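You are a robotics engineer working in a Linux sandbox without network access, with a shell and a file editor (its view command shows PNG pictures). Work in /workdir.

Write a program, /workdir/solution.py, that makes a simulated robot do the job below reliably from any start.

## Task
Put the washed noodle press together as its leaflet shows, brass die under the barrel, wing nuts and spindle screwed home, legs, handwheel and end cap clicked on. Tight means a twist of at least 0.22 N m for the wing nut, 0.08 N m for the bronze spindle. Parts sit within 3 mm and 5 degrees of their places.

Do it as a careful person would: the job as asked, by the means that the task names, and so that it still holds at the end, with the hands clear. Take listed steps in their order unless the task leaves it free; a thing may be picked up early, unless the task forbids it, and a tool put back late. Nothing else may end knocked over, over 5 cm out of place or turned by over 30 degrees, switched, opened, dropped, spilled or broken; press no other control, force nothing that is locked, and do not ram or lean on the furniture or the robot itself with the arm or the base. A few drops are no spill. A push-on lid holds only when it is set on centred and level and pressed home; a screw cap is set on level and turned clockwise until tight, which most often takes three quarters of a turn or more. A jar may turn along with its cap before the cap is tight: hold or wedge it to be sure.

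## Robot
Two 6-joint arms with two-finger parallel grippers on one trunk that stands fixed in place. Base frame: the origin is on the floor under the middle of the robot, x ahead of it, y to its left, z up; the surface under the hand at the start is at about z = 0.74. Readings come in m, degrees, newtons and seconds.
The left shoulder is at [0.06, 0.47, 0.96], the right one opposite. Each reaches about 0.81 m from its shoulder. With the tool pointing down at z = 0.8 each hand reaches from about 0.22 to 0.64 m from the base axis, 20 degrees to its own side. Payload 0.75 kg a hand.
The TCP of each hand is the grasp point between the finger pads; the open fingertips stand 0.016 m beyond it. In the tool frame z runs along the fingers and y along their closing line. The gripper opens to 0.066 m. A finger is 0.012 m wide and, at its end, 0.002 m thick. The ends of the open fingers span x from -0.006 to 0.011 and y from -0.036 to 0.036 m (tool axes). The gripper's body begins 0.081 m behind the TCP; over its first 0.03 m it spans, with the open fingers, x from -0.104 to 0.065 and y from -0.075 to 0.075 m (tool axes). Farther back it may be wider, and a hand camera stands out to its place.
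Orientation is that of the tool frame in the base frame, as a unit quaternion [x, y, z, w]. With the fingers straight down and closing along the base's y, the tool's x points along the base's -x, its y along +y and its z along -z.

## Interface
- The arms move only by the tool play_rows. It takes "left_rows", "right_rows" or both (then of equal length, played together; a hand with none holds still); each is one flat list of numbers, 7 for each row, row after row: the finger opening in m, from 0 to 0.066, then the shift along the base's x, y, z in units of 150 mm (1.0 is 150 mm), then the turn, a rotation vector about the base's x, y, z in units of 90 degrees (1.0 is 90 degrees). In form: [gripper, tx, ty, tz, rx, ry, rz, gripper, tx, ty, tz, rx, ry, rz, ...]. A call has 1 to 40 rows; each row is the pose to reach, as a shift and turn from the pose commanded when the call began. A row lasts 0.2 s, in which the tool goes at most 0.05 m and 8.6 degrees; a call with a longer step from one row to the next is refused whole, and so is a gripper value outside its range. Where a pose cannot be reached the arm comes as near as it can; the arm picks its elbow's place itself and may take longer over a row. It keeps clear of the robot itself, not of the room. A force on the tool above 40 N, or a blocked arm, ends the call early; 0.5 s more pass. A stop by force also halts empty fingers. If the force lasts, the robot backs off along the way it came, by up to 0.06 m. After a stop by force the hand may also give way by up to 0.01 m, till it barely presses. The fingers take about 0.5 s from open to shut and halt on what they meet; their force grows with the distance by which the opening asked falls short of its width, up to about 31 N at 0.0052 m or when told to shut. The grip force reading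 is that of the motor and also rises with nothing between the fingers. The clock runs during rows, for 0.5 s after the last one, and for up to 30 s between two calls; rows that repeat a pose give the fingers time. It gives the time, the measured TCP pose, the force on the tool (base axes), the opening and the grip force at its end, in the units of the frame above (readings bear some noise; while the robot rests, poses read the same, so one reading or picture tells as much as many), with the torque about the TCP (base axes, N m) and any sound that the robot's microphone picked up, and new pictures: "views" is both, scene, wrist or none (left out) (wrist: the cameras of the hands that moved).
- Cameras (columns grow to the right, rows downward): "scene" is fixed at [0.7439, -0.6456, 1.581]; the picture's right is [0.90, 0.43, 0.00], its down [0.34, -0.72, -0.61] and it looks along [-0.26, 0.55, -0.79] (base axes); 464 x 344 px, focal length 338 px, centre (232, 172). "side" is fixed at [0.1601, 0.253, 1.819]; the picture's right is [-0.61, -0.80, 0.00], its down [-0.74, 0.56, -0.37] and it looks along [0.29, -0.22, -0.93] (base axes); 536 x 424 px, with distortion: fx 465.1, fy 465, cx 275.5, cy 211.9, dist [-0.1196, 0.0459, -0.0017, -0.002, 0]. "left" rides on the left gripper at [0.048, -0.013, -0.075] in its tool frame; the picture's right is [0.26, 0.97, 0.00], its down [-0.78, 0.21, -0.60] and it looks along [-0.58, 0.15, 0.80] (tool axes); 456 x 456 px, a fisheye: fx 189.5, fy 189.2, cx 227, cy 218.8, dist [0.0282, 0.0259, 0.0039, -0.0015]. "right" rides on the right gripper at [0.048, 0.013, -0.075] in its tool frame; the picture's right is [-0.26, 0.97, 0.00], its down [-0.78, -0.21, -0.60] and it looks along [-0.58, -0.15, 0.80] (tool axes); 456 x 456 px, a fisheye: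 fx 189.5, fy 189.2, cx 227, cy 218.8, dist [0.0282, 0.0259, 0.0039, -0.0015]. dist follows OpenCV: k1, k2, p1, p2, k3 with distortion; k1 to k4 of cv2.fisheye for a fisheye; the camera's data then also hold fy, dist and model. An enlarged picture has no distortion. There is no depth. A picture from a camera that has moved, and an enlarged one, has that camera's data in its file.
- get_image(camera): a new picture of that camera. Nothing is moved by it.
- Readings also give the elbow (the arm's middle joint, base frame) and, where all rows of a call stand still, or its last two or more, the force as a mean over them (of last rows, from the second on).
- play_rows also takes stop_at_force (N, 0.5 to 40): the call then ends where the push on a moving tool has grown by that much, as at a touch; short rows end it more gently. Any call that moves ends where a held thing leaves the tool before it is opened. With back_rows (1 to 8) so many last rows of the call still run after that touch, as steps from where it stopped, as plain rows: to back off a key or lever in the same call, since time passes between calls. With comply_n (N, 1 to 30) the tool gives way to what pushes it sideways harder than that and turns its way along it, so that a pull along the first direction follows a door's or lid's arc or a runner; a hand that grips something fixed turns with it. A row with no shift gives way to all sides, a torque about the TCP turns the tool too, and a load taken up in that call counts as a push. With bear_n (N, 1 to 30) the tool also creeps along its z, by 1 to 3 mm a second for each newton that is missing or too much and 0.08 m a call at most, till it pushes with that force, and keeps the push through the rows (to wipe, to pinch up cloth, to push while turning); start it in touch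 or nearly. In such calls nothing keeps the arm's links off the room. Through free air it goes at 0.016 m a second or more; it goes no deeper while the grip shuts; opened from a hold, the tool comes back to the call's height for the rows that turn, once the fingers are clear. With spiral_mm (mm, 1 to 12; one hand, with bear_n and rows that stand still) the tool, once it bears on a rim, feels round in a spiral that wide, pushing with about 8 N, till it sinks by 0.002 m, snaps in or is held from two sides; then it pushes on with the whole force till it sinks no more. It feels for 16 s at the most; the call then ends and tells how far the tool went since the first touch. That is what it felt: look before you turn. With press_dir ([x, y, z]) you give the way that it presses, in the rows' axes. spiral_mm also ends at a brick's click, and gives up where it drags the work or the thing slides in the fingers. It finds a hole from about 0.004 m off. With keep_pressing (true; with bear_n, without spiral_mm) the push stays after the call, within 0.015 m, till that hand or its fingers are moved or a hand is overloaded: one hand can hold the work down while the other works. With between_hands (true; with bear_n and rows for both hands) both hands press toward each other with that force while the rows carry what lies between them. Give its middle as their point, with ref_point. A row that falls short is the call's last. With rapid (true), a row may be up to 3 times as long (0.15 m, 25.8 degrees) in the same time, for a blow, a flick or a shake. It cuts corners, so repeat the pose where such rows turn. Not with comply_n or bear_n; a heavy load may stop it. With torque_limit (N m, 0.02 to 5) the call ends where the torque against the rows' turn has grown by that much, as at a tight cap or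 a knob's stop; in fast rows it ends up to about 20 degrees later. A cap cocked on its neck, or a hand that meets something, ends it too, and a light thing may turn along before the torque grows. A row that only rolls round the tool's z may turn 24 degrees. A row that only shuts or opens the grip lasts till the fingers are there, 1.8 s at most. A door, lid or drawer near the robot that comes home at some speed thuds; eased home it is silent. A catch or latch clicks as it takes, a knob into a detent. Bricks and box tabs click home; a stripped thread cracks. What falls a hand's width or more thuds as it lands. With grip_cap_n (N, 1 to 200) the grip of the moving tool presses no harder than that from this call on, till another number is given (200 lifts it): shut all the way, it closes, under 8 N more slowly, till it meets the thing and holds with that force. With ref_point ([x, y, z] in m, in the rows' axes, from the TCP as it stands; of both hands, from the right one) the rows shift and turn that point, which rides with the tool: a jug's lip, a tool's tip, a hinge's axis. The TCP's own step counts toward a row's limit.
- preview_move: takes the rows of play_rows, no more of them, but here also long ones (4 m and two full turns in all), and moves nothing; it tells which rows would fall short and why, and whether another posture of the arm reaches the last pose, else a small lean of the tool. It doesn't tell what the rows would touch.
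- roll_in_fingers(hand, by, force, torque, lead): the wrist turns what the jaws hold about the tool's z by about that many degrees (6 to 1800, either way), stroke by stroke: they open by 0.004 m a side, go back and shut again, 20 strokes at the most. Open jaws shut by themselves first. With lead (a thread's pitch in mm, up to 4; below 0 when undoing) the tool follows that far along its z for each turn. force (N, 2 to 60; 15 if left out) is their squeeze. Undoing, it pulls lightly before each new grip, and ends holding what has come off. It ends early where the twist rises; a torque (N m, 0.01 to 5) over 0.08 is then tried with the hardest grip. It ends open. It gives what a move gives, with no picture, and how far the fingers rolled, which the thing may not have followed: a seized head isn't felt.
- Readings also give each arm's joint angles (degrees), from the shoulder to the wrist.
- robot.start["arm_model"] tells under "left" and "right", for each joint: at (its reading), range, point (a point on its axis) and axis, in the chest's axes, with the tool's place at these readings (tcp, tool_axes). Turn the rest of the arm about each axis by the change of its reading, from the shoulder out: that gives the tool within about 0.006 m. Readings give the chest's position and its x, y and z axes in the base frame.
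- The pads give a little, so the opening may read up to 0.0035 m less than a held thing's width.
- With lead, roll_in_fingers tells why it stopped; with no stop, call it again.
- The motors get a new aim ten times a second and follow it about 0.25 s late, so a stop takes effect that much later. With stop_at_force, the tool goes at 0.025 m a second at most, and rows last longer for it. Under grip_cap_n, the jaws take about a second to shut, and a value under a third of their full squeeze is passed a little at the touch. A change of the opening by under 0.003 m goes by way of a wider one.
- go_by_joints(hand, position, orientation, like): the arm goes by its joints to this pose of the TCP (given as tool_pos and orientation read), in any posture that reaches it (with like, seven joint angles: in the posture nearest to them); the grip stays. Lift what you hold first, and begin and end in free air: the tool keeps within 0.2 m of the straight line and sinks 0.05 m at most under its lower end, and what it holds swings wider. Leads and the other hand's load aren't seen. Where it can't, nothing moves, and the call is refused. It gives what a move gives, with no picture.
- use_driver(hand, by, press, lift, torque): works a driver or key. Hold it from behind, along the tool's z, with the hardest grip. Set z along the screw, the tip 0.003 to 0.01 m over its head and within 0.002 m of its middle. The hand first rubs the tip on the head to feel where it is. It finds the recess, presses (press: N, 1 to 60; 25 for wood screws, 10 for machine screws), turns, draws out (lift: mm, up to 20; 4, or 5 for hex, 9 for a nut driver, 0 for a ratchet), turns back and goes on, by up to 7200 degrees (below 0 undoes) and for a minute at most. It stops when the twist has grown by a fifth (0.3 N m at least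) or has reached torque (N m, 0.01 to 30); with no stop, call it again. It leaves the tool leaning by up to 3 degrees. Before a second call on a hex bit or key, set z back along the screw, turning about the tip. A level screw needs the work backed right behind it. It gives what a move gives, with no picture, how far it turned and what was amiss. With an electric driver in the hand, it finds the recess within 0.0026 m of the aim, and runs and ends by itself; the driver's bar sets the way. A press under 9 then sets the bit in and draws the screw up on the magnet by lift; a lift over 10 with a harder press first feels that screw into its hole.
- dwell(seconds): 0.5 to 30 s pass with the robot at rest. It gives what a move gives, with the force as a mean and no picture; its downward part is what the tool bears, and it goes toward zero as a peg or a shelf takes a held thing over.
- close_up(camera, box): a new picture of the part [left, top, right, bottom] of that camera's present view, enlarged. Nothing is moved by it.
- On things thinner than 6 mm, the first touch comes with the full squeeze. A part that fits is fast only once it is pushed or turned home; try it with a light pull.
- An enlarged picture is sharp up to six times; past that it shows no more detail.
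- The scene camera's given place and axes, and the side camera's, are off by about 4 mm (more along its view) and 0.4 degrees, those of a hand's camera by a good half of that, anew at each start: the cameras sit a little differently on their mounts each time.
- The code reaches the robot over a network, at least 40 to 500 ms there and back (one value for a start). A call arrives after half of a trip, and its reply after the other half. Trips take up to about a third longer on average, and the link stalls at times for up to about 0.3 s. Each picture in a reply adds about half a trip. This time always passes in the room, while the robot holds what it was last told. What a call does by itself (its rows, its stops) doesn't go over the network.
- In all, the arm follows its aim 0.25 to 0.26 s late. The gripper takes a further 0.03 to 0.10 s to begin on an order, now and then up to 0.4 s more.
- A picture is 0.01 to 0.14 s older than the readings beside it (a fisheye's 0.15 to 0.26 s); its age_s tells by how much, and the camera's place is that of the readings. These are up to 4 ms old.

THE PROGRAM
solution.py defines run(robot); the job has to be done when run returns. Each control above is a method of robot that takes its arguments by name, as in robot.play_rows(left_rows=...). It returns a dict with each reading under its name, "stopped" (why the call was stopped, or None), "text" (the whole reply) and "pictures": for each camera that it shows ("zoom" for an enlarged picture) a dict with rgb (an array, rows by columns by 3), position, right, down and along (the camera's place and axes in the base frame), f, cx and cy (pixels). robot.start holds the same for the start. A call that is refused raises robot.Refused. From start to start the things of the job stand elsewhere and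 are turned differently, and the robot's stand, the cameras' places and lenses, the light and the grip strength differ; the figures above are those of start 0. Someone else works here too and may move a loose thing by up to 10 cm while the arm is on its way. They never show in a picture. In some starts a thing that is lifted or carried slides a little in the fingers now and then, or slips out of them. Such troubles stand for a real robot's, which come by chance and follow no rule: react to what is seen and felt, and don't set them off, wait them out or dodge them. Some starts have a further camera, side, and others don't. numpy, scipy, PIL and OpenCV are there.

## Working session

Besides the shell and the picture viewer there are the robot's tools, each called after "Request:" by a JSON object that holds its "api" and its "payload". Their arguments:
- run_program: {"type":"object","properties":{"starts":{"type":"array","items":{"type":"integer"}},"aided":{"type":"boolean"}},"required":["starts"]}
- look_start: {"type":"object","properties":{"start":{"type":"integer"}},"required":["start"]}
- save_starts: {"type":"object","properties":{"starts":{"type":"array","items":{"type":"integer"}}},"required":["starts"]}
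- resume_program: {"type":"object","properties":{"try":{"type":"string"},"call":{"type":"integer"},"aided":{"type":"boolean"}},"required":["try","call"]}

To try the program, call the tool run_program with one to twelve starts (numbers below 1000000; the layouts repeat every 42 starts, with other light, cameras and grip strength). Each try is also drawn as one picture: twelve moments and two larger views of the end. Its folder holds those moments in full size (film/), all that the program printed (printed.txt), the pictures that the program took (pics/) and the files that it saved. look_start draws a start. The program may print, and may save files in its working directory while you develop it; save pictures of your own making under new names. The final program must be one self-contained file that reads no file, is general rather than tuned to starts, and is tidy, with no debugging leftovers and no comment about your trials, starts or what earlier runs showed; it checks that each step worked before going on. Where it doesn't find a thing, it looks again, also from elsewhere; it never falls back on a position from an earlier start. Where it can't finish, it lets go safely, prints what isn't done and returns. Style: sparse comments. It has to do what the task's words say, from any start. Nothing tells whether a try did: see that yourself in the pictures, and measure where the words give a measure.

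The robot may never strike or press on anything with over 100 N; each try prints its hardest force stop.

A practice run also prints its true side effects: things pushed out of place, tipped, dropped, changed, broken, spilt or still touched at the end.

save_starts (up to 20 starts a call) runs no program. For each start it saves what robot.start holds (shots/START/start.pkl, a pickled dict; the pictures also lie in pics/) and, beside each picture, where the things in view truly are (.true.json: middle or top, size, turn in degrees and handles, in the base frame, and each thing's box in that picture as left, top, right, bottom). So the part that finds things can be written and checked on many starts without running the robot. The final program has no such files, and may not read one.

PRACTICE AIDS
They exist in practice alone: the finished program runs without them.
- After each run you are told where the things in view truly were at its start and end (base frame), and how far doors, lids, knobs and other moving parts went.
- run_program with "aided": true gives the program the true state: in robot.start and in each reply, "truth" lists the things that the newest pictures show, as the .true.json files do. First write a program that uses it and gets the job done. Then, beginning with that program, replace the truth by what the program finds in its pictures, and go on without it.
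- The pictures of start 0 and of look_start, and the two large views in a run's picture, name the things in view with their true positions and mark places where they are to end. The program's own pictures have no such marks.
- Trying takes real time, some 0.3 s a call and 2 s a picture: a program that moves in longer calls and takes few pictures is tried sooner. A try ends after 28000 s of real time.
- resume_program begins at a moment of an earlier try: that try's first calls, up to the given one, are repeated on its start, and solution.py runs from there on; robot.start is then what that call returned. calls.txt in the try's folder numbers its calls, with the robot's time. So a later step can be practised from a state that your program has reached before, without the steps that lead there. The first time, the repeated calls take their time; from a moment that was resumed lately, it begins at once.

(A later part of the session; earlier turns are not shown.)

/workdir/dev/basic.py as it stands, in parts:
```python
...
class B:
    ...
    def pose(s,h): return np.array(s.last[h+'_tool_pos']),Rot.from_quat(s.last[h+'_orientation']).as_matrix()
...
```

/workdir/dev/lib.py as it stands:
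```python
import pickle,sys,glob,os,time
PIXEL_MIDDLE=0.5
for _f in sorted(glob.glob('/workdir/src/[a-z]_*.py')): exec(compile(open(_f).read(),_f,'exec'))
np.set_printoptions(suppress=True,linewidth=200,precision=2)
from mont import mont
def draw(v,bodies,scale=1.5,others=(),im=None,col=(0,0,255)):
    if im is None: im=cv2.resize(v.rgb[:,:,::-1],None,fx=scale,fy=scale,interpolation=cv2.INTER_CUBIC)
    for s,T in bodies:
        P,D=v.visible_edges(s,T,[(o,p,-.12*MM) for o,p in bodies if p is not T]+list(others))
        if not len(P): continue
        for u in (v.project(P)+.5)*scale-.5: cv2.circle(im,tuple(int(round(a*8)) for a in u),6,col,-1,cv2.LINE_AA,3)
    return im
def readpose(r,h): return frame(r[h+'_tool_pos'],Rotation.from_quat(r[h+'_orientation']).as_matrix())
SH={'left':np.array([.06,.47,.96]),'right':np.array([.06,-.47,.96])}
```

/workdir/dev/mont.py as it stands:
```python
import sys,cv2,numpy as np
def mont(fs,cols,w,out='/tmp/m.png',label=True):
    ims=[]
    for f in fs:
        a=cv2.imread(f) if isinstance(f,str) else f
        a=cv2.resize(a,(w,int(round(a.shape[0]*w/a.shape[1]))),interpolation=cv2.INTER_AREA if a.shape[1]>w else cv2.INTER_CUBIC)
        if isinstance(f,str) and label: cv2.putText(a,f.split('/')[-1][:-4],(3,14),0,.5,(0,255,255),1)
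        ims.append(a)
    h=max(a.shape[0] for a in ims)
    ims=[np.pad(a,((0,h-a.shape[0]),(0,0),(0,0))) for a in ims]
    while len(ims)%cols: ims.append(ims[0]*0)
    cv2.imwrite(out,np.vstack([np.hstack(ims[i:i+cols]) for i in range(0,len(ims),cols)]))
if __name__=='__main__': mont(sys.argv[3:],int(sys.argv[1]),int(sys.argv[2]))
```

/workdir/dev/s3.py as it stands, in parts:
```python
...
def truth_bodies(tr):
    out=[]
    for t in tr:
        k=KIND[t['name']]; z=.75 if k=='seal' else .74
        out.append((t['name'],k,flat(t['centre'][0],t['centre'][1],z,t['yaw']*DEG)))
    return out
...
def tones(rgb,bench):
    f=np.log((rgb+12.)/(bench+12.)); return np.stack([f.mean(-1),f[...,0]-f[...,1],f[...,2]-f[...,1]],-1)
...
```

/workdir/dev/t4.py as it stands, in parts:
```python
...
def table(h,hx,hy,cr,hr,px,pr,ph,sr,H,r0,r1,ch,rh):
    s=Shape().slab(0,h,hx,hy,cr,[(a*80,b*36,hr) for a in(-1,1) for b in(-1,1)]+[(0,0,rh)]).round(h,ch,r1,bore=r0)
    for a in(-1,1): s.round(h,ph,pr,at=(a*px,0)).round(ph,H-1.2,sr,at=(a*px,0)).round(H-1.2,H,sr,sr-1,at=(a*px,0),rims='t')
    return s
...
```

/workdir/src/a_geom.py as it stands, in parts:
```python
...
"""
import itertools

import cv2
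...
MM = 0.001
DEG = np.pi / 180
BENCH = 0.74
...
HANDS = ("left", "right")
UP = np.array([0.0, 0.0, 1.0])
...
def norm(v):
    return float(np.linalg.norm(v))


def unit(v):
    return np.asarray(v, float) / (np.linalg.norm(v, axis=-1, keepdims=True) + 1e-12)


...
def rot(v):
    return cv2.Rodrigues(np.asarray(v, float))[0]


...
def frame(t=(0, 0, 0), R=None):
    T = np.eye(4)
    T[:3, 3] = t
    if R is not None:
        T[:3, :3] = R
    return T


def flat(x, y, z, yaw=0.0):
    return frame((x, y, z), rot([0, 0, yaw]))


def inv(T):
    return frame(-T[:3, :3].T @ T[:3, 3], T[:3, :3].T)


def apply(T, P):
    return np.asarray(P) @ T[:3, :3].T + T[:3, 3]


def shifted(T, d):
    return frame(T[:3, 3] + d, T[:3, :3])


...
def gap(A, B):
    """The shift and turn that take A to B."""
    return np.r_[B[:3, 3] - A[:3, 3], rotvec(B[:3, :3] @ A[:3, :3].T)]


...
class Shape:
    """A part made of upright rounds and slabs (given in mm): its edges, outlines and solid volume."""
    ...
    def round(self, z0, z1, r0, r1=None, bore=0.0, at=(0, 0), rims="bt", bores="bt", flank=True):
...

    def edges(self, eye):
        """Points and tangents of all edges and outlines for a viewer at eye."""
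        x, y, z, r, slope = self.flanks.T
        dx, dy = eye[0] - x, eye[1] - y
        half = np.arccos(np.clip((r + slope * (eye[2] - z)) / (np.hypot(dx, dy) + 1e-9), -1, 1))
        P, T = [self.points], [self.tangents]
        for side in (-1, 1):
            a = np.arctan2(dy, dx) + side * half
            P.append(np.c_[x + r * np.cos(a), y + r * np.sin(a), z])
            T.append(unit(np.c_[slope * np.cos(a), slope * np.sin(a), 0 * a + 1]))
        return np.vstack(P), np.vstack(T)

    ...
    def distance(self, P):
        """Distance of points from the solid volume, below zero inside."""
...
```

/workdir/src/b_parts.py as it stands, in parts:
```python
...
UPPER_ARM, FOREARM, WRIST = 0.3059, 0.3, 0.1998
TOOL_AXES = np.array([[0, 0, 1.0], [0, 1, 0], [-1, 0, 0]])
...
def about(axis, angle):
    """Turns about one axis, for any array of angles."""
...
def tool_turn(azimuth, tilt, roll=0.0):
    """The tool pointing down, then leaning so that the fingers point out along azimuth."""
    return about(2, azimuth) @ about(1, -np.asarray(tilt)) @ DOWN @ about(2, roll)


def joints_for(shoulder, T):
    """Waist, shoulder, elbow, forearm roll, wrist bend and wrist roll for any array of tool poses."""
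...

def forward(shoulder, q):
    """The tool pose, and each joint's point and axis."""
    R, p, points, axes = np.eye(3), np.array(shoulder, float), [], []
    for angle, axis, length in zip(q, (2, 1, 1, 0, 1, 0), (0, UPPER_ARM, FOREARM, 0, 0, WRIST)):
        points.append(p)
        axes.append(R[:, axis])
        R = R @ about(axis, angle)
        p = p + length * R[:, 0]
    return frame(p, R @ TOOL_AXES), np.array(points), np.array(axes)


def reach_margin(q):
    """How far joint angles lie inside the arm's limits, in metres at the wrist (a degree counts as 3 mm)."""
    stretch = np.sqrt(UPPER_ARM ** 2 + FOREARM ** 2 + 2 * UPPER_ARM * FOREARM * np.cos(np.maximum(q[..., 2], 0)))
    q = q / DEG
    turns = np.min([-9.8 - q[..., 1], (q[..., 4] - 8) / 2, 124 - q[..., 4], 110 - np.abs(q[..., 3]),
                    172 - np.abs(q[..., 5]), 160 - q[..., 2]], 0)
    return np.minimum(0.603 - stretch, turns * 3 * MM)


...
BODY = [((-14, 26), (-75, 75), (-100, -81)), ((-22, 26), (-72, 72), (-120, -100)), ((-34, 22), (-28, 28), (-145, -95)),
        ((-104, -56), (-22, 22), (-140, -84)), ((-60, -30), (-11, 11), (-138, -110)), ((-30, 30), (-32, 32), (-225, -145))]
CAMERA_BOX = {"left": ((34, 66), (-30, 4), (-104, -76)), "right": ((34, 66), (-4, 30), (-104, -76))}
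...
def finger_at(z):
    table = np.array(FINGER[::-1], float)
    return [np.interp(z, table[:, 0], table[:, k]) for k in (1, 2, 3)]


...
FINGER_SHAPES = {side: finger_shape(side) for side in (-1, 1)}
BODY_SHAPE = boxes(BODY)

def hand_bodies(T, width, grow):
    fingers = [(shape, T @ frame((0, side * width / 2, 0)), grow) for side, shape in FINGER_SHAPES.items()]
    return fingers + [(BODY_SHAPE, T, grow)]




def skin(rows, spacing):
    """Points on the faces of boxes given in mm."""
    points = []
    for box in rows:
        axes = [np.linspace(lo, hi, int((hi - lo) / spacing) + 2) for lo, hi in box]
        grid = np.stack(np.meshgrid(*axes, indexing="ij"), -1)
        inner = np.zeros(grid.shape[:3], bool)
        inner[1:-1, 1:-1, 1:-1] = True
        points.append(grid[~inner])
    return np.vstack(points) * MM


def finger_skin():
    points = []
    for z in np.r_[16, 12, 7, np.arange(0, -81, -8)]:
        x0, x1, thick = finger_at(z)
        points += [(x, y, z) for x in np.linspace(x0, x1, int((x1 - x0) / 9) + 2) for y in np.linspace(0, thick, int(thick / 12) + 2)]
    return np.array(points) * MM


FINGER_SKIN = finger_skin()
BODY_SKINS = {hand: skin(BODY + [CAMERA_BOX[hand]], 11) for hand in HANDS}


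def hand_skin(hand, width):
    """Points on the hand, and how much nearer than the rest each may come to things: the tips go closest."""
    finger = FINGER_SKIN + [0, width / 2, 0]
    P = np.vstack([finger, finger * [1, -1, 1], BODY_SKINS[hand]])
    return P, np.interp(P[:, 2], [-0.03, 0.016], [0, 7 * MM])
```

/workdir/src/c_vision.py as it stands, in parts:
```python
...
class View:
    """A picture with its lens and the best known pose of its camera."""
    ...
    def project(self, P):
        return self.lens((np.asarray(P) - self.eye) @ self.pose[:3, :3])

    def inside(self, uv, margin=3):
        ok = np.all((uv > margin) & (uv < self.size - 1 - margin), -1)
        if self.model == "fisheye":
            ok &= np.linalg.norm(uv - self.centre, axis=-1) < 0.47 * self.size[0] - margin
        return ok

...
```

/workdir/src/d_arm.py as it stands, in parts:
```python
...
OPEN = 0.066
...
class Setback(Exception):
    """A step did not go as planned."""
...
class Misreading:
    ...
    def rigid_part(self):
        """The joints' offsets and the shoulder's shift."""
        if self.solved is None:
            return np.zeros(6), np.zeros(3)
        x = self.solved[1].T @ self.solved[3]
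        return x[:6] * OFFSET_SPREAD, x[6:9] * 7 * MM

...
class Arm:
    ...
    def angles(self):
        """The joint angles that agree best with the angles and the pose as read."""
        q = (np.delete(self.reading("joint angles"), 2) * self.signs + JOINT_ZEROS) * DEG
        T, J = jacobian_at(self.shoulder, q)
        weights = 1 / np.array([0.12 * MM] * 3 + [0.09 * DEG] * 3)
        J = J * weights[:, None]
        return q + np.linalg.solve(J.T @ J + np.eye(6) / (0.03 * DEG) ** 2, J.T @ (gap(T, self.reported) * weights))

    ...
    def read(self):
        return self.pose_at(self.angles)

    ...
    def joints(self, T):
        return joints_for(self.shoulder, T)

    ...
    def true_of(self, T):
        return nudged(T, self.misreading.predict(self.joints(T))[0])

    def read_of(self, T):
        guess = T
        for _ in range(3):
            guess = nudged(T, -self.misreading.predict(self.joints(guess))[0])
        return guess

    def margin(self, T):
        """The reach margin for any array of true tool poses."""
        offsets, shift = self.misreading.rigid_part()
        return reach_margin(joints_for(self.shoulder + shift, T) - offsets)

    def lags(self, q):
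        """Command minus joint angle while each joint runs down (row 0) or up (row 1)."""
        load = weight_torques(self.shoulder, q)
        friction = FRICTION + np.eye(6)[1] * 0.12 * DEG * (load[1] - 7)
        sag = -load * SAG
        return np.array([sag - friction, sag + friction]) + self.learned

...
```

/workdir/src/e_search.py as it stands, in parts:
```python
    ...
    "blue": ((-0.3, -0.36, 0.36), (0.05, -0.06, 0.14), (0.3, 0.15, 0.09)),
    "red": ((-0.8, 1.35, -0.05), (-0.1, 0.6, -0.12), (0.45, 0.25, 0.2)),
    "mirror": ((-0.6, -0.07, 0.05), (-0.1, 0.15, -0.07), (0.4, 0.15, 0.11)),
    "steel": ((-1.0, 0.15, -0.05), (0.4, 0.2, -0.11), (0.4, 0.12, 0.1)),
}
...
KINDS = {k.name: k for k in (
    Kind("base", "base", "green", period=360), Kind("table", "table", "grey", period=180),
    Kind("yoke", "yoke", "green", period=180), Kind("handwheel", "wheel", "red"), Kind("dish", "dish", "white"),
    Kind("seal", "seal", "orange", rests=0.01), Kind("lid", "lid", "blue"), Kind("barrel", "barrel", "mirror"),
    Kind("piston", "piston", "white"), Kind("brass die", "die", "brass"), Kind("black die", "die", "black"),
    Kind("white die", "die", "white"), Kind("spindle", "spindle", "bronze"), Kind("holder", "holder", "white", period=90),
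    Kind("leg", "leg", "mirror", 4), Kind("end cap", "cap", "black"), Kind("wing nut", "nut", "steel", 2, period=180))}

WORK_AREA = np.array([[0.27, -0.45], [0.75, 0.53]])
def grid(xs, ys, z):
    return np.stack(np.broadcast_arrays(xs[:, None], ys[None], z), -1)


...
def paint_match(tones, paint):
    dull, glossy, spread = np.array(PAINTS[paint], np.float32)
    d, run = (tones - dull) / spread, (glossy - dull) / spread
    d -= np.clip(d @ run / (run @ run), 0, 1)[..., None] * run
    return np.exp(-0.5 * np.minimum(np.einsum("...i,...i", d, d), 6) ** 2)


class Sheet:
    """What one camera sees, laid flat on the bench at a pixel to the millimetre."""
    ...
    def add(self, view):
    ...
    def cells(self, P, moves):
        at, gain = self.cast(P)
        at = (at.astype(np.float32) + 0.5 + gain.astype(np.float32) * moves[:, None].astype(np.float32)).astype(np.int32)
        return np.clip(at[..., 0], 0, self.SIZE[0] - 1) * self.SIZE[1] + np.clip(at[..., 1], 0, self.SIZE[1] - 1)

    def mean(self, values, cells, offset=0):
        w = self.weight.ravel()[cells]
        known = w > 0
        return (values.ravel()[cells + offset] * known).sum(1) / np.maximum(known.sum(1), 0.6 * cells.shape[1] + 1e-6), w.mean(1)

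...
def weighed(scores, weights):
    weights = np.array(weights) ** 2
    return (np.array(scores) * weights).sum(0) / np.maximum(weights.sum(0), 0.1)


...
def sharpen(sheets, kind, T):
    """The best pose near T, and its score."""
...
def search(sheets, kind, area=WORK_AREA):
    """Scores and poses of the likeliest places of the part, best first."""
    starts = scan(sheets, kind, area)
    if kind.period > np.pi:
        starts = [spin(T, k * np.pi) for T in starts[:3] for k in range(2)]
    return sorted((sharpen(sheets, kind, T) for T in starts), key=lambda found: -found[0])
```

```bash
cd /workdir; export OMP_NUM_THREADS=1; python3 - <<'E'
s=open('src/b_parts.py').read()
a=s.index('def hand_bodies')
s=s[:a]+'''def hand_bodies(T, width, grow):
    fingers = [(shape, T @ frame((0, side * width / 2, 0)), grow) for side, shape in FINGER_SHAPES.items()]
    return fingers + [(BODY_SHAPE, T, grow)]


LIMB = Shape().round(-40, 340, 52, rims="", flank=False)


def arm_bodies(shoulder, q):
    T, points, _ = forward(shoulder, q)
    bodies = hand_bodies(T, 0.066, 0.02)
    for a, b in ((points[1], points[2]), (points[2], points[3]), (points[1], points[1] - UP * 0.3 + 1e-3)):
        turn = unit(np.cross(UP, b - a)) * np.arccos(unit(b - a)[2])
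        bodies.append((LIMB, frame(a, rot(turn)), 0.01))
    return bodies


def skin(rows, spacing):
    """Points on the faces of boxes given in mm."""
    points = []
    for box in rows:
        axes = [np.linspace(lo, hi, int((hi - lo) / spacing) + 2) for lo, hi in box]
        block = np.stack(np.meshgrid(*axes, indexing="ij"), -1)
        inner = np.zeros(block.shape[:3], bool)
        inner[1:-1, 1:-1, 1:-1] = True
        points.append(block[~inner])
    return np.vstack(points) * MM


def finger_skin():
    points = []
    for z in np.r_[16, 12, 7, np.arange(0, -81, -8)]:
        x0, x1, thick = finger_at(z)
        points += [(x, y, z) for x in np.linspace(x0, x1, int((x1 - x0) / 9) + 2) for y in np.linspace(0, thick, int(thick / 12) + 2)]
    return np.array(points) * MM


FINGER_SKIN = finger_skin()
BODY_SKINS = {hand: skin(BODY + [CAMERA_BOX[hand]], 13) for hand in HANDS}


def hand_skin(hand, width):
    """Points on the hand; how much nearer than the rest each may come to things; and which lie on the pads."""
    finger = FINGER_SKIN + [0, width / 2, 0]
    P = np.vstack([finger, finger * [1, -1, 1], BODY_SKINS[hand]])
    pads = (np.abs(np.abs(P[:, 1]) - width / 2) < 1e-6) & (np.arange(len(P)) < 2 * len(finger))
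    return P, np.interp(P[:, 2], [-0.03, 0.016], [0, 7 * MM]), pads
'''
open('src/b_parts.py','w').write(s)
E
cat > src/f_plan.py <<'E'
# ---------------------------------------------------------------- room to move

FAR = 0.03
LEAST_ROOM, LEAST_MARGIN = 3 * MM, 3 * MM
CLUTTER_HEIGHT = 0.05


class Thing:
    def __init__(self, kind, pose, shape=None):
        self.kind, self.pose, self.shape = kind, pose, shape or kind.shape
        self.name = kind.name if kind else ""
        self.fitted = False

    @property
    def body(self):
        return self.shape, self.pose


class Scene:
    """The known things, and a map of where anything else stands."""

    def __init__(self):
        self.things = []
        self.apart = np.full(Sheet.SIZE, 1.0, np.float32)
        self.height = np.full(Sheet.SIZE, CLUTTER_HEIGHT, np.float32)
        self.bare = np.zeros(Sheet.SIZE, np.float32)

    def named(self, name):
        return [t for t in self.things if t.name == name]

    def covers(self, but=None):
        return [(t.shape, t.pose, -0.12 * MM) for t in self.things if t is not but]

    def map_clutter(self, sheets):
        seen = np.any([s.weight > 0 for s in sheets], 0)
        bench = np.any([(s.weight > 0) & (paint_match(s.tones.astype(np.float32), "bench") > 0.4) for s in sheets], 0)
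        x, y, _ = np.moveaxis(grid(*(Sheet.CORNER[k] + np.arange(Sheet.SIZE[k]) * MM for k in (0, 1)), 0.0), -1, 0)
        own = np.zeros(Sheet.SIZE, bool)
        for thing in self.things:
            near = np.hypot(x - thing.pose[0, 3], y - thing.pose[1, 3]) < thing.shape.radius + FAR
            P = apply(inv(thing.pose), np.c_[x[near], y[near], 0 * x[near] + thing.pose[2, 3] + 4 * MM])
            own[near] |= thing.shape.distance(P) < 0.016
        odd = cv2.morphologyEx((seen & ~bench & ~own).astype(np.uint8), cv2.MORPH_OPEN, np.ones((5, 5)))
        self.bare = cv2.distanceTransform(((seen | own) & (odd == 0)).astype(np.uint8), cv2.DIST_L2, 3) * MM
        odd = cv2.morphologyEx(odd * (x > WORK_AREA[0, 0] + 0.01), cv2.MORPH_CLOSE, np.ones((13, 13)))
        depth = cv2.distanceTransform(odd, cv2.DIST_L2, 3) * MM
        odd[(y < -0.3) & (x < 0.66) & (depth < 0.025)] = 0
        self.apart = cv2.distanceTransform(1 - odd, cv2.DIST_L2, 3) * MM
        self.height = np.clip(1.8 * depth * ((x > 0.62) & (np.abs(y) < 0.33)), CLUTTER_HEIGHT, 0.25)

    def lookup(self, table, P):
        at = np.clip(((P[..., :2] - Sheet.CORNER) / MM).astype(int), 0, np.array(Sheet.SIZE) - 1)
        return table[at[..., 0], at[..., 1]]

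    def distances(self, P, target=None, bonus=0.0):
        """How far points lie from everything, up to FAR; from the target, bonus is added."""
        z = P[:, 2] - BENCH
        d = np.minimum(z, FAR)
        d = np.minimum(d, np.maximum(P[:, 0] - 0.19, z - 0.11))
        low = np.nonzero((z < CLUTTER_HEIGHT + FAR) | (P[:, 0] > 0.62))[0]
        above = z[low] - self.lookup(self.height, P[low])
        d[low] = np.minimum(d[low], np.hypot(self.lookup(self.apart, P[low]), np.maximum(above, 0)))
        x, y = P[:, 0].copy(), P[:, 1].copy()
        for thing in self.things:
            centre, span = apply(thing.pose, thing.shape.middle), np.abs(thing.pose[:3, :3]) @ (thing.shape.high - thing.shape.middle) + FAR
            near = np.nonzero((z < centre[2] + span[2] - BENCH) & (np.abs(x - centre[0]) < span[0]) & (np.abs(y - centre[1]) < span[1]))[0]
            if len(near):
                own = thing.shape.distance(apply(inv(thing.pose), P[near]))
                d[near] = np.minimum(d[near], own + (bonus[near % len(bonus)] if thing is target else 0))
        return d

    def room(self, arm, poses, width, load=None, target=None, close=True):
        """The least room round the hand, forearm and load (shape, pose in the hand) at each tool pose."""
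        poses = np.asarray(poses).reshape(-1, 4, 4)
        if len(poses) > 100:
            return np.concatenate([self.room(arm, part, width, load, target, close) for part in np.array_split(poses, len(poses) // 60)])
        P, allowed, pads = hand_skin(arm.hand, width)
        if load:
            P = np.vstack([P, apply(load[1], load[0].hull)])
        P = np.concatenate([P @ np.swapaxes(poses[:, :3, :3], 1, 2) + poses[:, None, :3, 3], arm.forearm(poses)], 1)
        allowed, bonus = (np.pad(a * close, (0, P.shape[1] - len(a))) for a in (allowed, pads * 7 * MM))
        d = self.distances(P.reshape(-1, 3), target, bonus).reshape(P.shape[:2])
        return np.where(d > -0.7 * MM, d + allowed, d).min(1, initial=FAR)


def route(scene, arm, goal, width, load=None):
    """Joint angles, one set to a row, that take the arm clear of everything to the true pose goal."""
    start = arm.true_of(arm.read)
    poses = [start, goal]
    for end in (start, goal):
        inward = unit((arm.shoulder - end[:3, 3]) * [1, 1, 0])
        backward = unit(-end[:3, 2] * [1, 1, 0] + 0.05 * inward)
        moves = [UP * up + inward * back for up, back in ((0.04, 0), (0.1, 0), (0.07, 0.05), (0.16, 0.04), (0.1, 0.13), (0.22, 0.13))]
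        moves += [-0.05 * end[:3, 2], -0.11 * end[:3, 2], 0.06 * backward + 0.015 * UP, 0.11 * backward + 0.04 * UP]
        poses += [shifted(end, d) for d in moves]
        poses += [frame(arm.shoulder - inward * out + UP * up, tool_turn(np.arctan2(-inward[1], -inward[0]), 25 * DEG))
                  for out, up in ((0.4, 0.05), (0.42, 0.16))]
    poses = np.array(poses)
    poses = poses[(arm.margin(poses) > 0) | (np.arange(len(poses)) < 2)]
    nodes = arm.true_joints(poses)
    nodes[0], nodes[1] = arm.angles, arm.joints(arm.read_of(goal))
    ends = scene.room(arm, poses[:2], width, load, close=False)
    offsets = [gap(arm.rough_pose(nodes[k]), poses[k]) for k in (0, 1)]
    scale = np.array([0.55, 0.55, 0.4, 0.2, 0.22, 0.17])

    def length(a, b):
        return norm((nodes[a] - nodes[b]) * scale)

    def leg(a, b):
        count = int(length(a, b) / 0.012) + 2
        qs = nodes[a] + np.linspace(0, 1, count)[:, None] * (nodes[b] - nodes[a])
        away = np.linalg.norm((qs[:, None] - nodes[:2]) * scale, axis=-1)
        tools = arm.rough_pose(qs)
        tools[:, :3, 3] += np.exp(-away / 0.08) @ np.array(offsets)[:, :3]
        room = scene.room(arm, tools, width, load, close=False)
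        needed = np.minimum(0.026, (np.minimum(ends, 0.012) - 2.5 * MM + 0.16 * np.maximum(away - 0.04, 0)).min(1))
        return qs, room, float((room - needed).min())

    for slack in (0, 4 * MM, 9 * MM):
        queue, done = [(length(0, 1), 0.0, [0], [])], set()
        while queue:
            _, cost, path, legs = heapq.heappop(queue)
            if path[-1] in done:
                continue
            if len(path) > 1:
                qs, room, spare = leg(*path[-2:])
                if spare < -slack:
                    continue
                legs = legs + [(qs, room)]
            if path[-1] == 1:
                return paced(legs, scale)
            done.add(path[-1])
            for n in set(range(len(nodes))) - done:
                total = cost + length(path[-1], n) + 0.02
                heapq.heappush(queue, (total + length(n, 1), total, path + [n], legs))
    raise Setback(f"the {arm.hand} arm has no clear way")


def paced(legs, scale):
    """Rows along the legs: slow where room is short, at corners and at both ends."""
    rows = []
    for qs, room in legs:
        total = norm((qs[-1] - qs[0]) * scale) + 1e-6
        room = cv2.erode(room.astype(np.float32), np.ones((5, 1))).ravel()
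        gone = 0.0
        while gone < total:
            pace = np.interp(np.interp(gone / total, np.linspace(0, 1, len(room)), room), [0.008, FAR], [0.007, 0.034])
            gone = min(total, gone + min(pace, 0.008 + 0.7 * gone, 0.003 + 0.45 * (total - gone)))
            rows.append(qs[0] + (qs[-1] - qs[0]) * gone / total)
    return rows


# ---------------------------------------------------------------- grasps

class Grasp:
    """The tool's pose in a part's frame, the part's width there, and the squeeze."""

    def __init__(self, pose, width, force, cost, play=None):
        self.pose, self.width, self.force, self.cost = pose, width * MM, force, cost
        self.opening = min(OPEN, self.width + (play or 22) * MM)
        self.release = min(OPEN, self.width + 10 * MM)


# Height of the lowest fingertip corner, depth of the part's axis on the pads, width (all mm) and squeeze (N).
PINCHES = {"leg": (32, 2, 22, 200), "table": (9.5, 10, 50.3, 200), "seal": (0, 11, 58.7, 9), "barrel": (40, 3, 58.3, 200),
           "piston": (60, 8, 18, 200), "lid": (7.5, 9, 58.3, 200), "yoke": (2, 8, 36, 200), "wing nut": (1.5, 10, 18, 200),
           "spindle": (33, 8, 29.7, 200), "handwheel": (10.7, 10, 27.9, 200), "end cap": (2, 9, 22, 200),
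           "brass die": (10.5, 10, 44, 200), "black die": (6, 9, 44, 200), "white die": (6, 9, 44, 200)}


def pinch(tip, depth, tilt, azimuth=0.0, x=0.0):
    R = tool_turn(azimuth, tilt)
    z = tip + (16 - depth) * np.cos(tilt) + 4.5 * abs(np.sin(tilt))
    return frame((np.array([x, 0, z]) - R @ [2.5, 0, depth]) * MM, R)


def grasps_for(name):
    grasps = []
    for tilt in np.arange(-20, 66, 5) * DEG:
        cost = ((tilt - 22 * DEG) / (25 * DEG)) ** 2
        if name == "dish":
            for side in (-1, 1):
                wall = frame((0, side * 35.5 * MM, 13 * MM), about(0, -side * 19 * DEG))
                grasps.append(Grasp(wall @ pinch(0, 9, tilt), 3, 200, cost, 17))
            continue
        tip, depth, width, force = PINCHES[name]
        if name == "table":
            grasps += [Grasp(pinch(tip, depth, tilt, a * DEG), width, force, cost) for a in range(0, 180, 10)]
        elif name == "yoke":
            grasps += [Grasp(pinch(tip, depth, tilt, 0, x), width, force, cost + (x / 14) ** 2) for x in (0, -10, -20, -30)]
        else:
            grasps.append(Grasp(pinch(tip, depth, tilt), width, force, cost))
            if name == "wing nut":
                grasps.append(Grasp(pinch(4, 9, tilt, np.pi / 2), 37.6, 15, cost + 1.5, 18))
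    return grasps


def turns_of(period):
    return np.arange(0, 2 * np.pi - 1e-6, period or 10 * DEG)


def rate(scene, arm, grasps, place, period, target=None, rise=0.0):
    """For each grasp the least cost of working at the part's pose place, and the part's pose turned to suit."""
    turned = place @ np.array([flat(0, 0, 0, a) for a in turns_of(period)])
    tools = turned[None] @ np.array([g.pose for g in grasps])[:, None]
    raised = tools.copy()
    raised[..., 2, 3] += rise
    margin = np.minimum(arm.margin(tools), arm.margin(raised))
    q = arm.true_joints(tools)
    costs = (np.maximum(0.045 - margin, 0) / 0.02) ** 2 + (q[..., 3] / 1.1) ** 2 + (q[..., 5] / 2.0) ** 2
    costs[margin < LEAST_MARGIN] = np.inf
    widths = np.array([g.opening if target else g.release for g in grasps])
    for width in set(widths):
        test = np.isfinite(costs) & (widths == width)[:, None]
        if test.any():
            room = np.minimum(scene.room(arm, tools[test], width, target=target), scene.room(arm, (tools[test] + raised[test]) / 2, width, target=target))
            costs[test] += np.where(room < LEAST_ROOM, np.inf, (np.maximum(0.016 - room, 0) / 0.005) ** 2 + 0.01 / np.maximum(room - 2 * MM, 1e-4))
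    return costs.min(1), turned[costs.argmin(1)]


class Plan:
    """One arm takes a part, turned as source, with a grasp and sets it down at goal."""

    def __init__(self, cost, arm, grasp, source, goal):
        self.cost, self.arm, self.grasp, self.source, self.goal = cost, arm, grasp, source, goal


def best_plan(arms, grasps, takes, puts):
    plans = []
    for arm, (take, sources), (put, goals) in zip(arms, takes, puts):
        costs = take + put + [g.cost for g in grasps]
        k = int(costs.argmin())
        plans.append(Plan(costs[k], arm, grasps[k], sources[k], goals[k]))
    return min(plans, key=lambda p: p.cost)


def rests_for(scene, thing):
    """Free places on the bench that both arms reach, roomiest first."""
    P = grid(np.arange(0.3, 0.62, 0.01), np.arange(-0.3, 0.4, 0.01), BENCH).reshape(-1, 3)
    room = scene.lookup(scene.bare, P)
    for other in scene.things:
        for z in (4 * MM, 12 * MM):
            room = np.minimum(room, other.shape.distance(apply(inv(other.pose), P + UP * z)))
    room = room - min(thing.shape.high[:2])
    merit, places = np.minimum(room, 0.06) - 0.15 * np.hypot(P[:, 0] - 0.33, P[:, 1]), []
    merit[room < 0.011] = -np.inf
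    while len(places) < (6 if thing.kind.large else 10) and np.isfinite(merit.max()):
        places.append(P[merit.argmax()])
        merit[np.linalg.norm(P - places[-1], axis=1) < 0.04] = -np.inf
    rests = [flat(*p, a) for p in places for a in (np.arange(0, np.pi, 20 * DEG) if thing.kind.period else [0])]
    foot = thing.shape.hull[thing.shape.hull[:, 2] < 0.02] * [1, 1, 0] + UP * FAR
    return [T for T in rests if not thing.kind.large or fits(scene, apply(T, foot))]


def fits(scene, foot):
    lows = [other.shape.distance(apply(inv(other.pose), foot - UP * (FAR - 6 * MM))).min() for other in scene.things]
    return min(lows) > 0.011 and scene.lookup(scene.bare, foot).min() > 0.008


def plan_move(scene, arms, thing, goal, rise, goal_period=None):
    """The plan that takes the thing to its goal; or, where that is much better, first to a rest on the bench."""
    grasps, period = grasps_for(thing.name), thing.kind.period
    takes = [rate(scene, arm, grasps, thing.pose, period, thing, 0.03) for arm in arms]
    scene.things.remove(thing)
    try:
        puts = [rate(scene, arm, grasps, goal, period if goal_period is None else goal_period, None, rise) for arm in arms]
        plan = best_plan(arms, grasps, takes, puts)
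        floor = min(take.min() for take, _ in takes) + min((put + [g.cost for g in grasps]).min() for put, _ in puts)
        detour = 9.0
        for rest in rests_for(scene, thing) if plan.cost > floor + detour else []:
            stand_in = Thing(thing.kind, rest)
            scene.things.append(stand_in)
            there = [rate(scene, arm, grasps, rest, period, stand_in, 0.03) for arm in arms]
            scene.things.remove(stand_in)
            first, second = best_plan(arms, grasps, takes, there), best_plan(arms, grasps, there, puts)
            first.cost += second.cost + detour - 3
            first.resting = True
            plan = min(plan, first, key=lambda p: p.cost)
    finally:
        scene.things.append(thing)
    if not np.isfinite(plan.cost):
        raise Setback(f"no hand can take the {thing.name} to its place")
    return plan
E
python3 - <<'E'
s=open('/workdir/src/f_plan.py').read()
s=s.replace("        self.cost, self.arm, self.grasp, self.source, self.goal = cost, arm, grasp, source, goal\n","        self.cost, self.arm, self.grasp, self.source, self.goal = cost, arm, grasp, source, goal\n        self.resting = False\n")
open('/workdir/src/f_plan.py','w').write(s)
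s=open('/workdir/src/a_geom.py').read()
s=s.replace("import itertools\n","import functools\nimport heapq\nimport itertools\n")
s=s.replace('''    def edges(self, eye):''','''    @functools.cached_property
    def hull(self):
        """Points spread over the surface."""
        P = np.vstack([self.edges(eye)[0] for eye in ([1, 0, 0], [0, 1, 0])])
        return P[np.unique(np.rint(P / 0.007), axis=0, return_index=True)[1]]

    def edges(self, eye):''')
open('/workdir/src/a_geom.py','w').write(s)
s=open('/workdir/src/b_parts.py').read()
a=s.index('def forward'); b=s.index('def reach_margin')
s=s[:a]+'''def forward(shoulder, q):
    """The tool pose, and each joint's point and axis, for any array of joint angles."""
    R, p, points, axes = np.eye(3), np.zeros(q.shape[:-1] + (3,)) + shoulder, [], []
    for j, (axis, length) in enumerate(zip((2, 1, 1, 0, 1, 0), (0, UPPER_ARM, FOREARM, 0, 0, WRIST))):
        R = R @ about(axis, q[..., j])
        points.append(p)
        axes.append(R[..., axis])
        p = p + length * R[..., 0]
    T = np.zeros(q.shape[:-1] + (4, 4))
    T[..., :3, :3], T[..., :3, 3], T[..., 3, 3] = R @ TOOL_AXES, p, 1
    return T, np.array(points), np.array(axes)


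'''+s[b:]
open('/workdir/src/b_parts.py','w').write(s)
s=open('/workdir/src/d_arm.py').read()
a=s.index('    def margin(self'); b=s.index('    def lags(self')
s=s[:a]+'''    def true_joints(self, T):
        """The joint readings, roughly, for any array of true tool poses."""
        offsets, shift = self.misreading.rigid_part()
        return joints_for(self.shoulder + shift, T) - offsets

    def rough_pose(self, q):
        offsets, shift = self.misreading.rigid_part()
        return forward(self.shoulder + shift, q + offsets)[0]

    def margin(self, T):
        return reach_margin(self.true_joints(T))

    def forearm(self, T):
        """Points under and beside the forearm for an array of tool poses."""
        _, points, axes = forward(self.shoulder, self.joints(T))
        below = np.cross(axes[2], axes[3])
        ring = np.stack([below, axes[2], -axes[2], unit(below + axes[2]), unit(below - axes[2])], 1) * 0.038
        return np.concatenate([(points[3] - axes[3] * back)[:, None] + ring for back in np.arange(0, 0.2, 0.025)], 1)

'''+s[b:]
open('/workdir/src/d_arm.py','w').write(s)
s=open('/workdir/src/e_search.py').read()
s=s.replace('''    "steel":''','''    "bench": ((-0.6, -0.06, 0.05), (0.2, 0.09, -0.05), (0.2, 0.1, 0.075)),
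    "steel":''')
open('/workdir/src/e_search.py','w').write(s)
E
cd dev; cat > s6.py <<'E'
from s3 import truth_bodies
from lib import *
for s,name in ((9,'brass die'),(18,'brass die'),(14,'handwheel'),(12,'handwheel'),(0,'handwheel')):
    D=pickle.load(open(f'../runs/012_start{s}/survey.pkl','rb')); B=truth_bodies(D['truth']); k=KINDS[name]
    for c in ('scene','side'):
        sh=Sheet([View(p) for p in D['fixed'][c][1:]]); 
        for sc,T in search([sh],k)[:1]:
            t=sh.tones.reshape(-1,3)[sh.cells(apply(T,k.inner),np.zeros((1,2)))[0]].astype(float)
            print(s,c,name,round(sc,2),T[:2,3],np.percentile(t,[15,50,85],axis=0).T.tolist().__repr__()[:0],*np.percentile(t,[15,50,85],axis=0).T,paint_match(t,k.paint).mean().round(2))
q=np.array([.3,-1,1.2,.2,.7,.1]); T,P,A=forward(SH['left'],q); print(np.cross(A[2],A[3]), joints_for(SH['left'],T))
E
python3 s6.py
```

```text
9 scene brass die 0.85 [ 0.36 -0.01]  [-0.38 -0.07 -0.02] [0.3  0.31 0.32] [-1.01 -0.95 -0.89] 0.82
9 side brass die 0.52 [0.45 0.45]  [-0.21  0.19  0.29] [0.21 0.25 0.29] [-0.63 -0.48 -0.35] 0.78
18 scene brass die 0.87 [ 0.3  -0.06]  [-0.69  0.01  0.11] [0.33 0.35 0.42] [-1.06 -0.86 -0.81] 0.74
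18 side brass die 0.59 [0.42 0.5 ]  [-0.23  0.26  0.34] [0.25 0.27 0.35] [-0.79 -0.59 -0.49] 0.89
14 scene handwheel 0.47 [ 0.57 -0.31]  [-1.27 -0.56 -0.44] [1.22 1.42 1.56] [-0.29 -0.25 -0.2 ] 0.31
14 side handwheel 0.5 [ 0.57 -0.31]  [-1.25 -0.51 -0.48] [1.43 1.47 1.56] [-0.3  -0.26 -0.21] 0.22
12 scene handwheel 0.53 [ 0.55 -0.35]  [-1.46 -0.57 -0.45] [1.24 1.44 1.59] [-0.27 -0.24 -0.17] 0.32
12 side handwheel 0.6 [ 0.55 -0.36]  [-0.85 -0.55 -0.49] [1.26 1.44 1.46] [-0.28 -0.25 -0.2 ] 0.43
0 scene handwheel 0.91 [ 0.65 -0.37]  [-0.05  0.06  0.14] [0.49 0.57 0.66] [-0.12 -0.11 -0.11] 0.96
0 side handwheel 0.69 [ 0.65 -0.38]  [-0.68 -0.54 -0.44] [1.22 1.37 1.39] [-0.24 -0.22 -0.18] 0.61
[-0.19 -0.06 -0.98] [ 0.3 -1.   1.2  0.2  0.7  0.1]
```

```bash
cd /workdir; export OMP_NUM_THREADS=1; python3 - <<'E'
s=open('/workdir/src/e_search.py').read()
s=s.replace('"red": ((-0.8, 1.35, -0.05), (-0.1, 0.6, -0.12), (0.45, 0.25, 0.2))','"red": ((-0.8, 1.5, -0.27), (0.0, 0.58, -0.11), (0.5, 0.25, 0.16))')
s=s.replace('''    weights = np.array(weights) ** 2
    return (np.array(scores) * weights).sum(0) / np.maximum(weights.sum(0), 0.1)
''','''    """The cameras' common verdict; glare in one of them does not outvote a clear view."""
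    scores, weights = np.array(scores), np.array(weights) ** 2
    mean = (scores * weights).sum(0) / np.maximum(weights.sum(0), 0.1)
    return np.maximum(mean, (scores * (weights > 0.2)).max(0) - 0.1)
''')
open('/workdir/src/e_search.py','w').write(s)
E
cd dev; cat > s6.py <<'E'
from s3 import truth_bodies
from lib import *
ims=[]
for s,name in ((9,'brass die'),(18,'brass die')):
    D=pickle.load(open(f'../runs/012_start{s}/survey.pkl','rb')); B=truth_bodies(D['truth']); k=KINDS[name]
    T=[T for n,_,T in B if n==name][0]
    vs=[View(p) for p in D['fixed']['side'][1:]]; sh=Sheet(vs); print(sharpen([sh],k,T)[0])
    t=sh.tones.reshape(-1,3)[sh.cells(apply(T,k.inner),np.zeros((1,2)))[0]].astype(float); print(*np.percentile(t,[15,50,85],axis=0).T)
    ims.append([v for v in vs if v.inside(v.project(T[:3,3]),20)][0].rgb[:,:,::-1].copy())
mont(ims,2,536)
E
python3 s6.py
```

```text
0.5425987979777821
[-0.82  0.21  0.26] [0.18 0.19 0.25] [-0.42 -0.24 -0.2 ]
0.5841539664740201
[0.27 0.33 0.36] [0.22 0.23 0.24] [-0.29 -0.24 -0.21]
```

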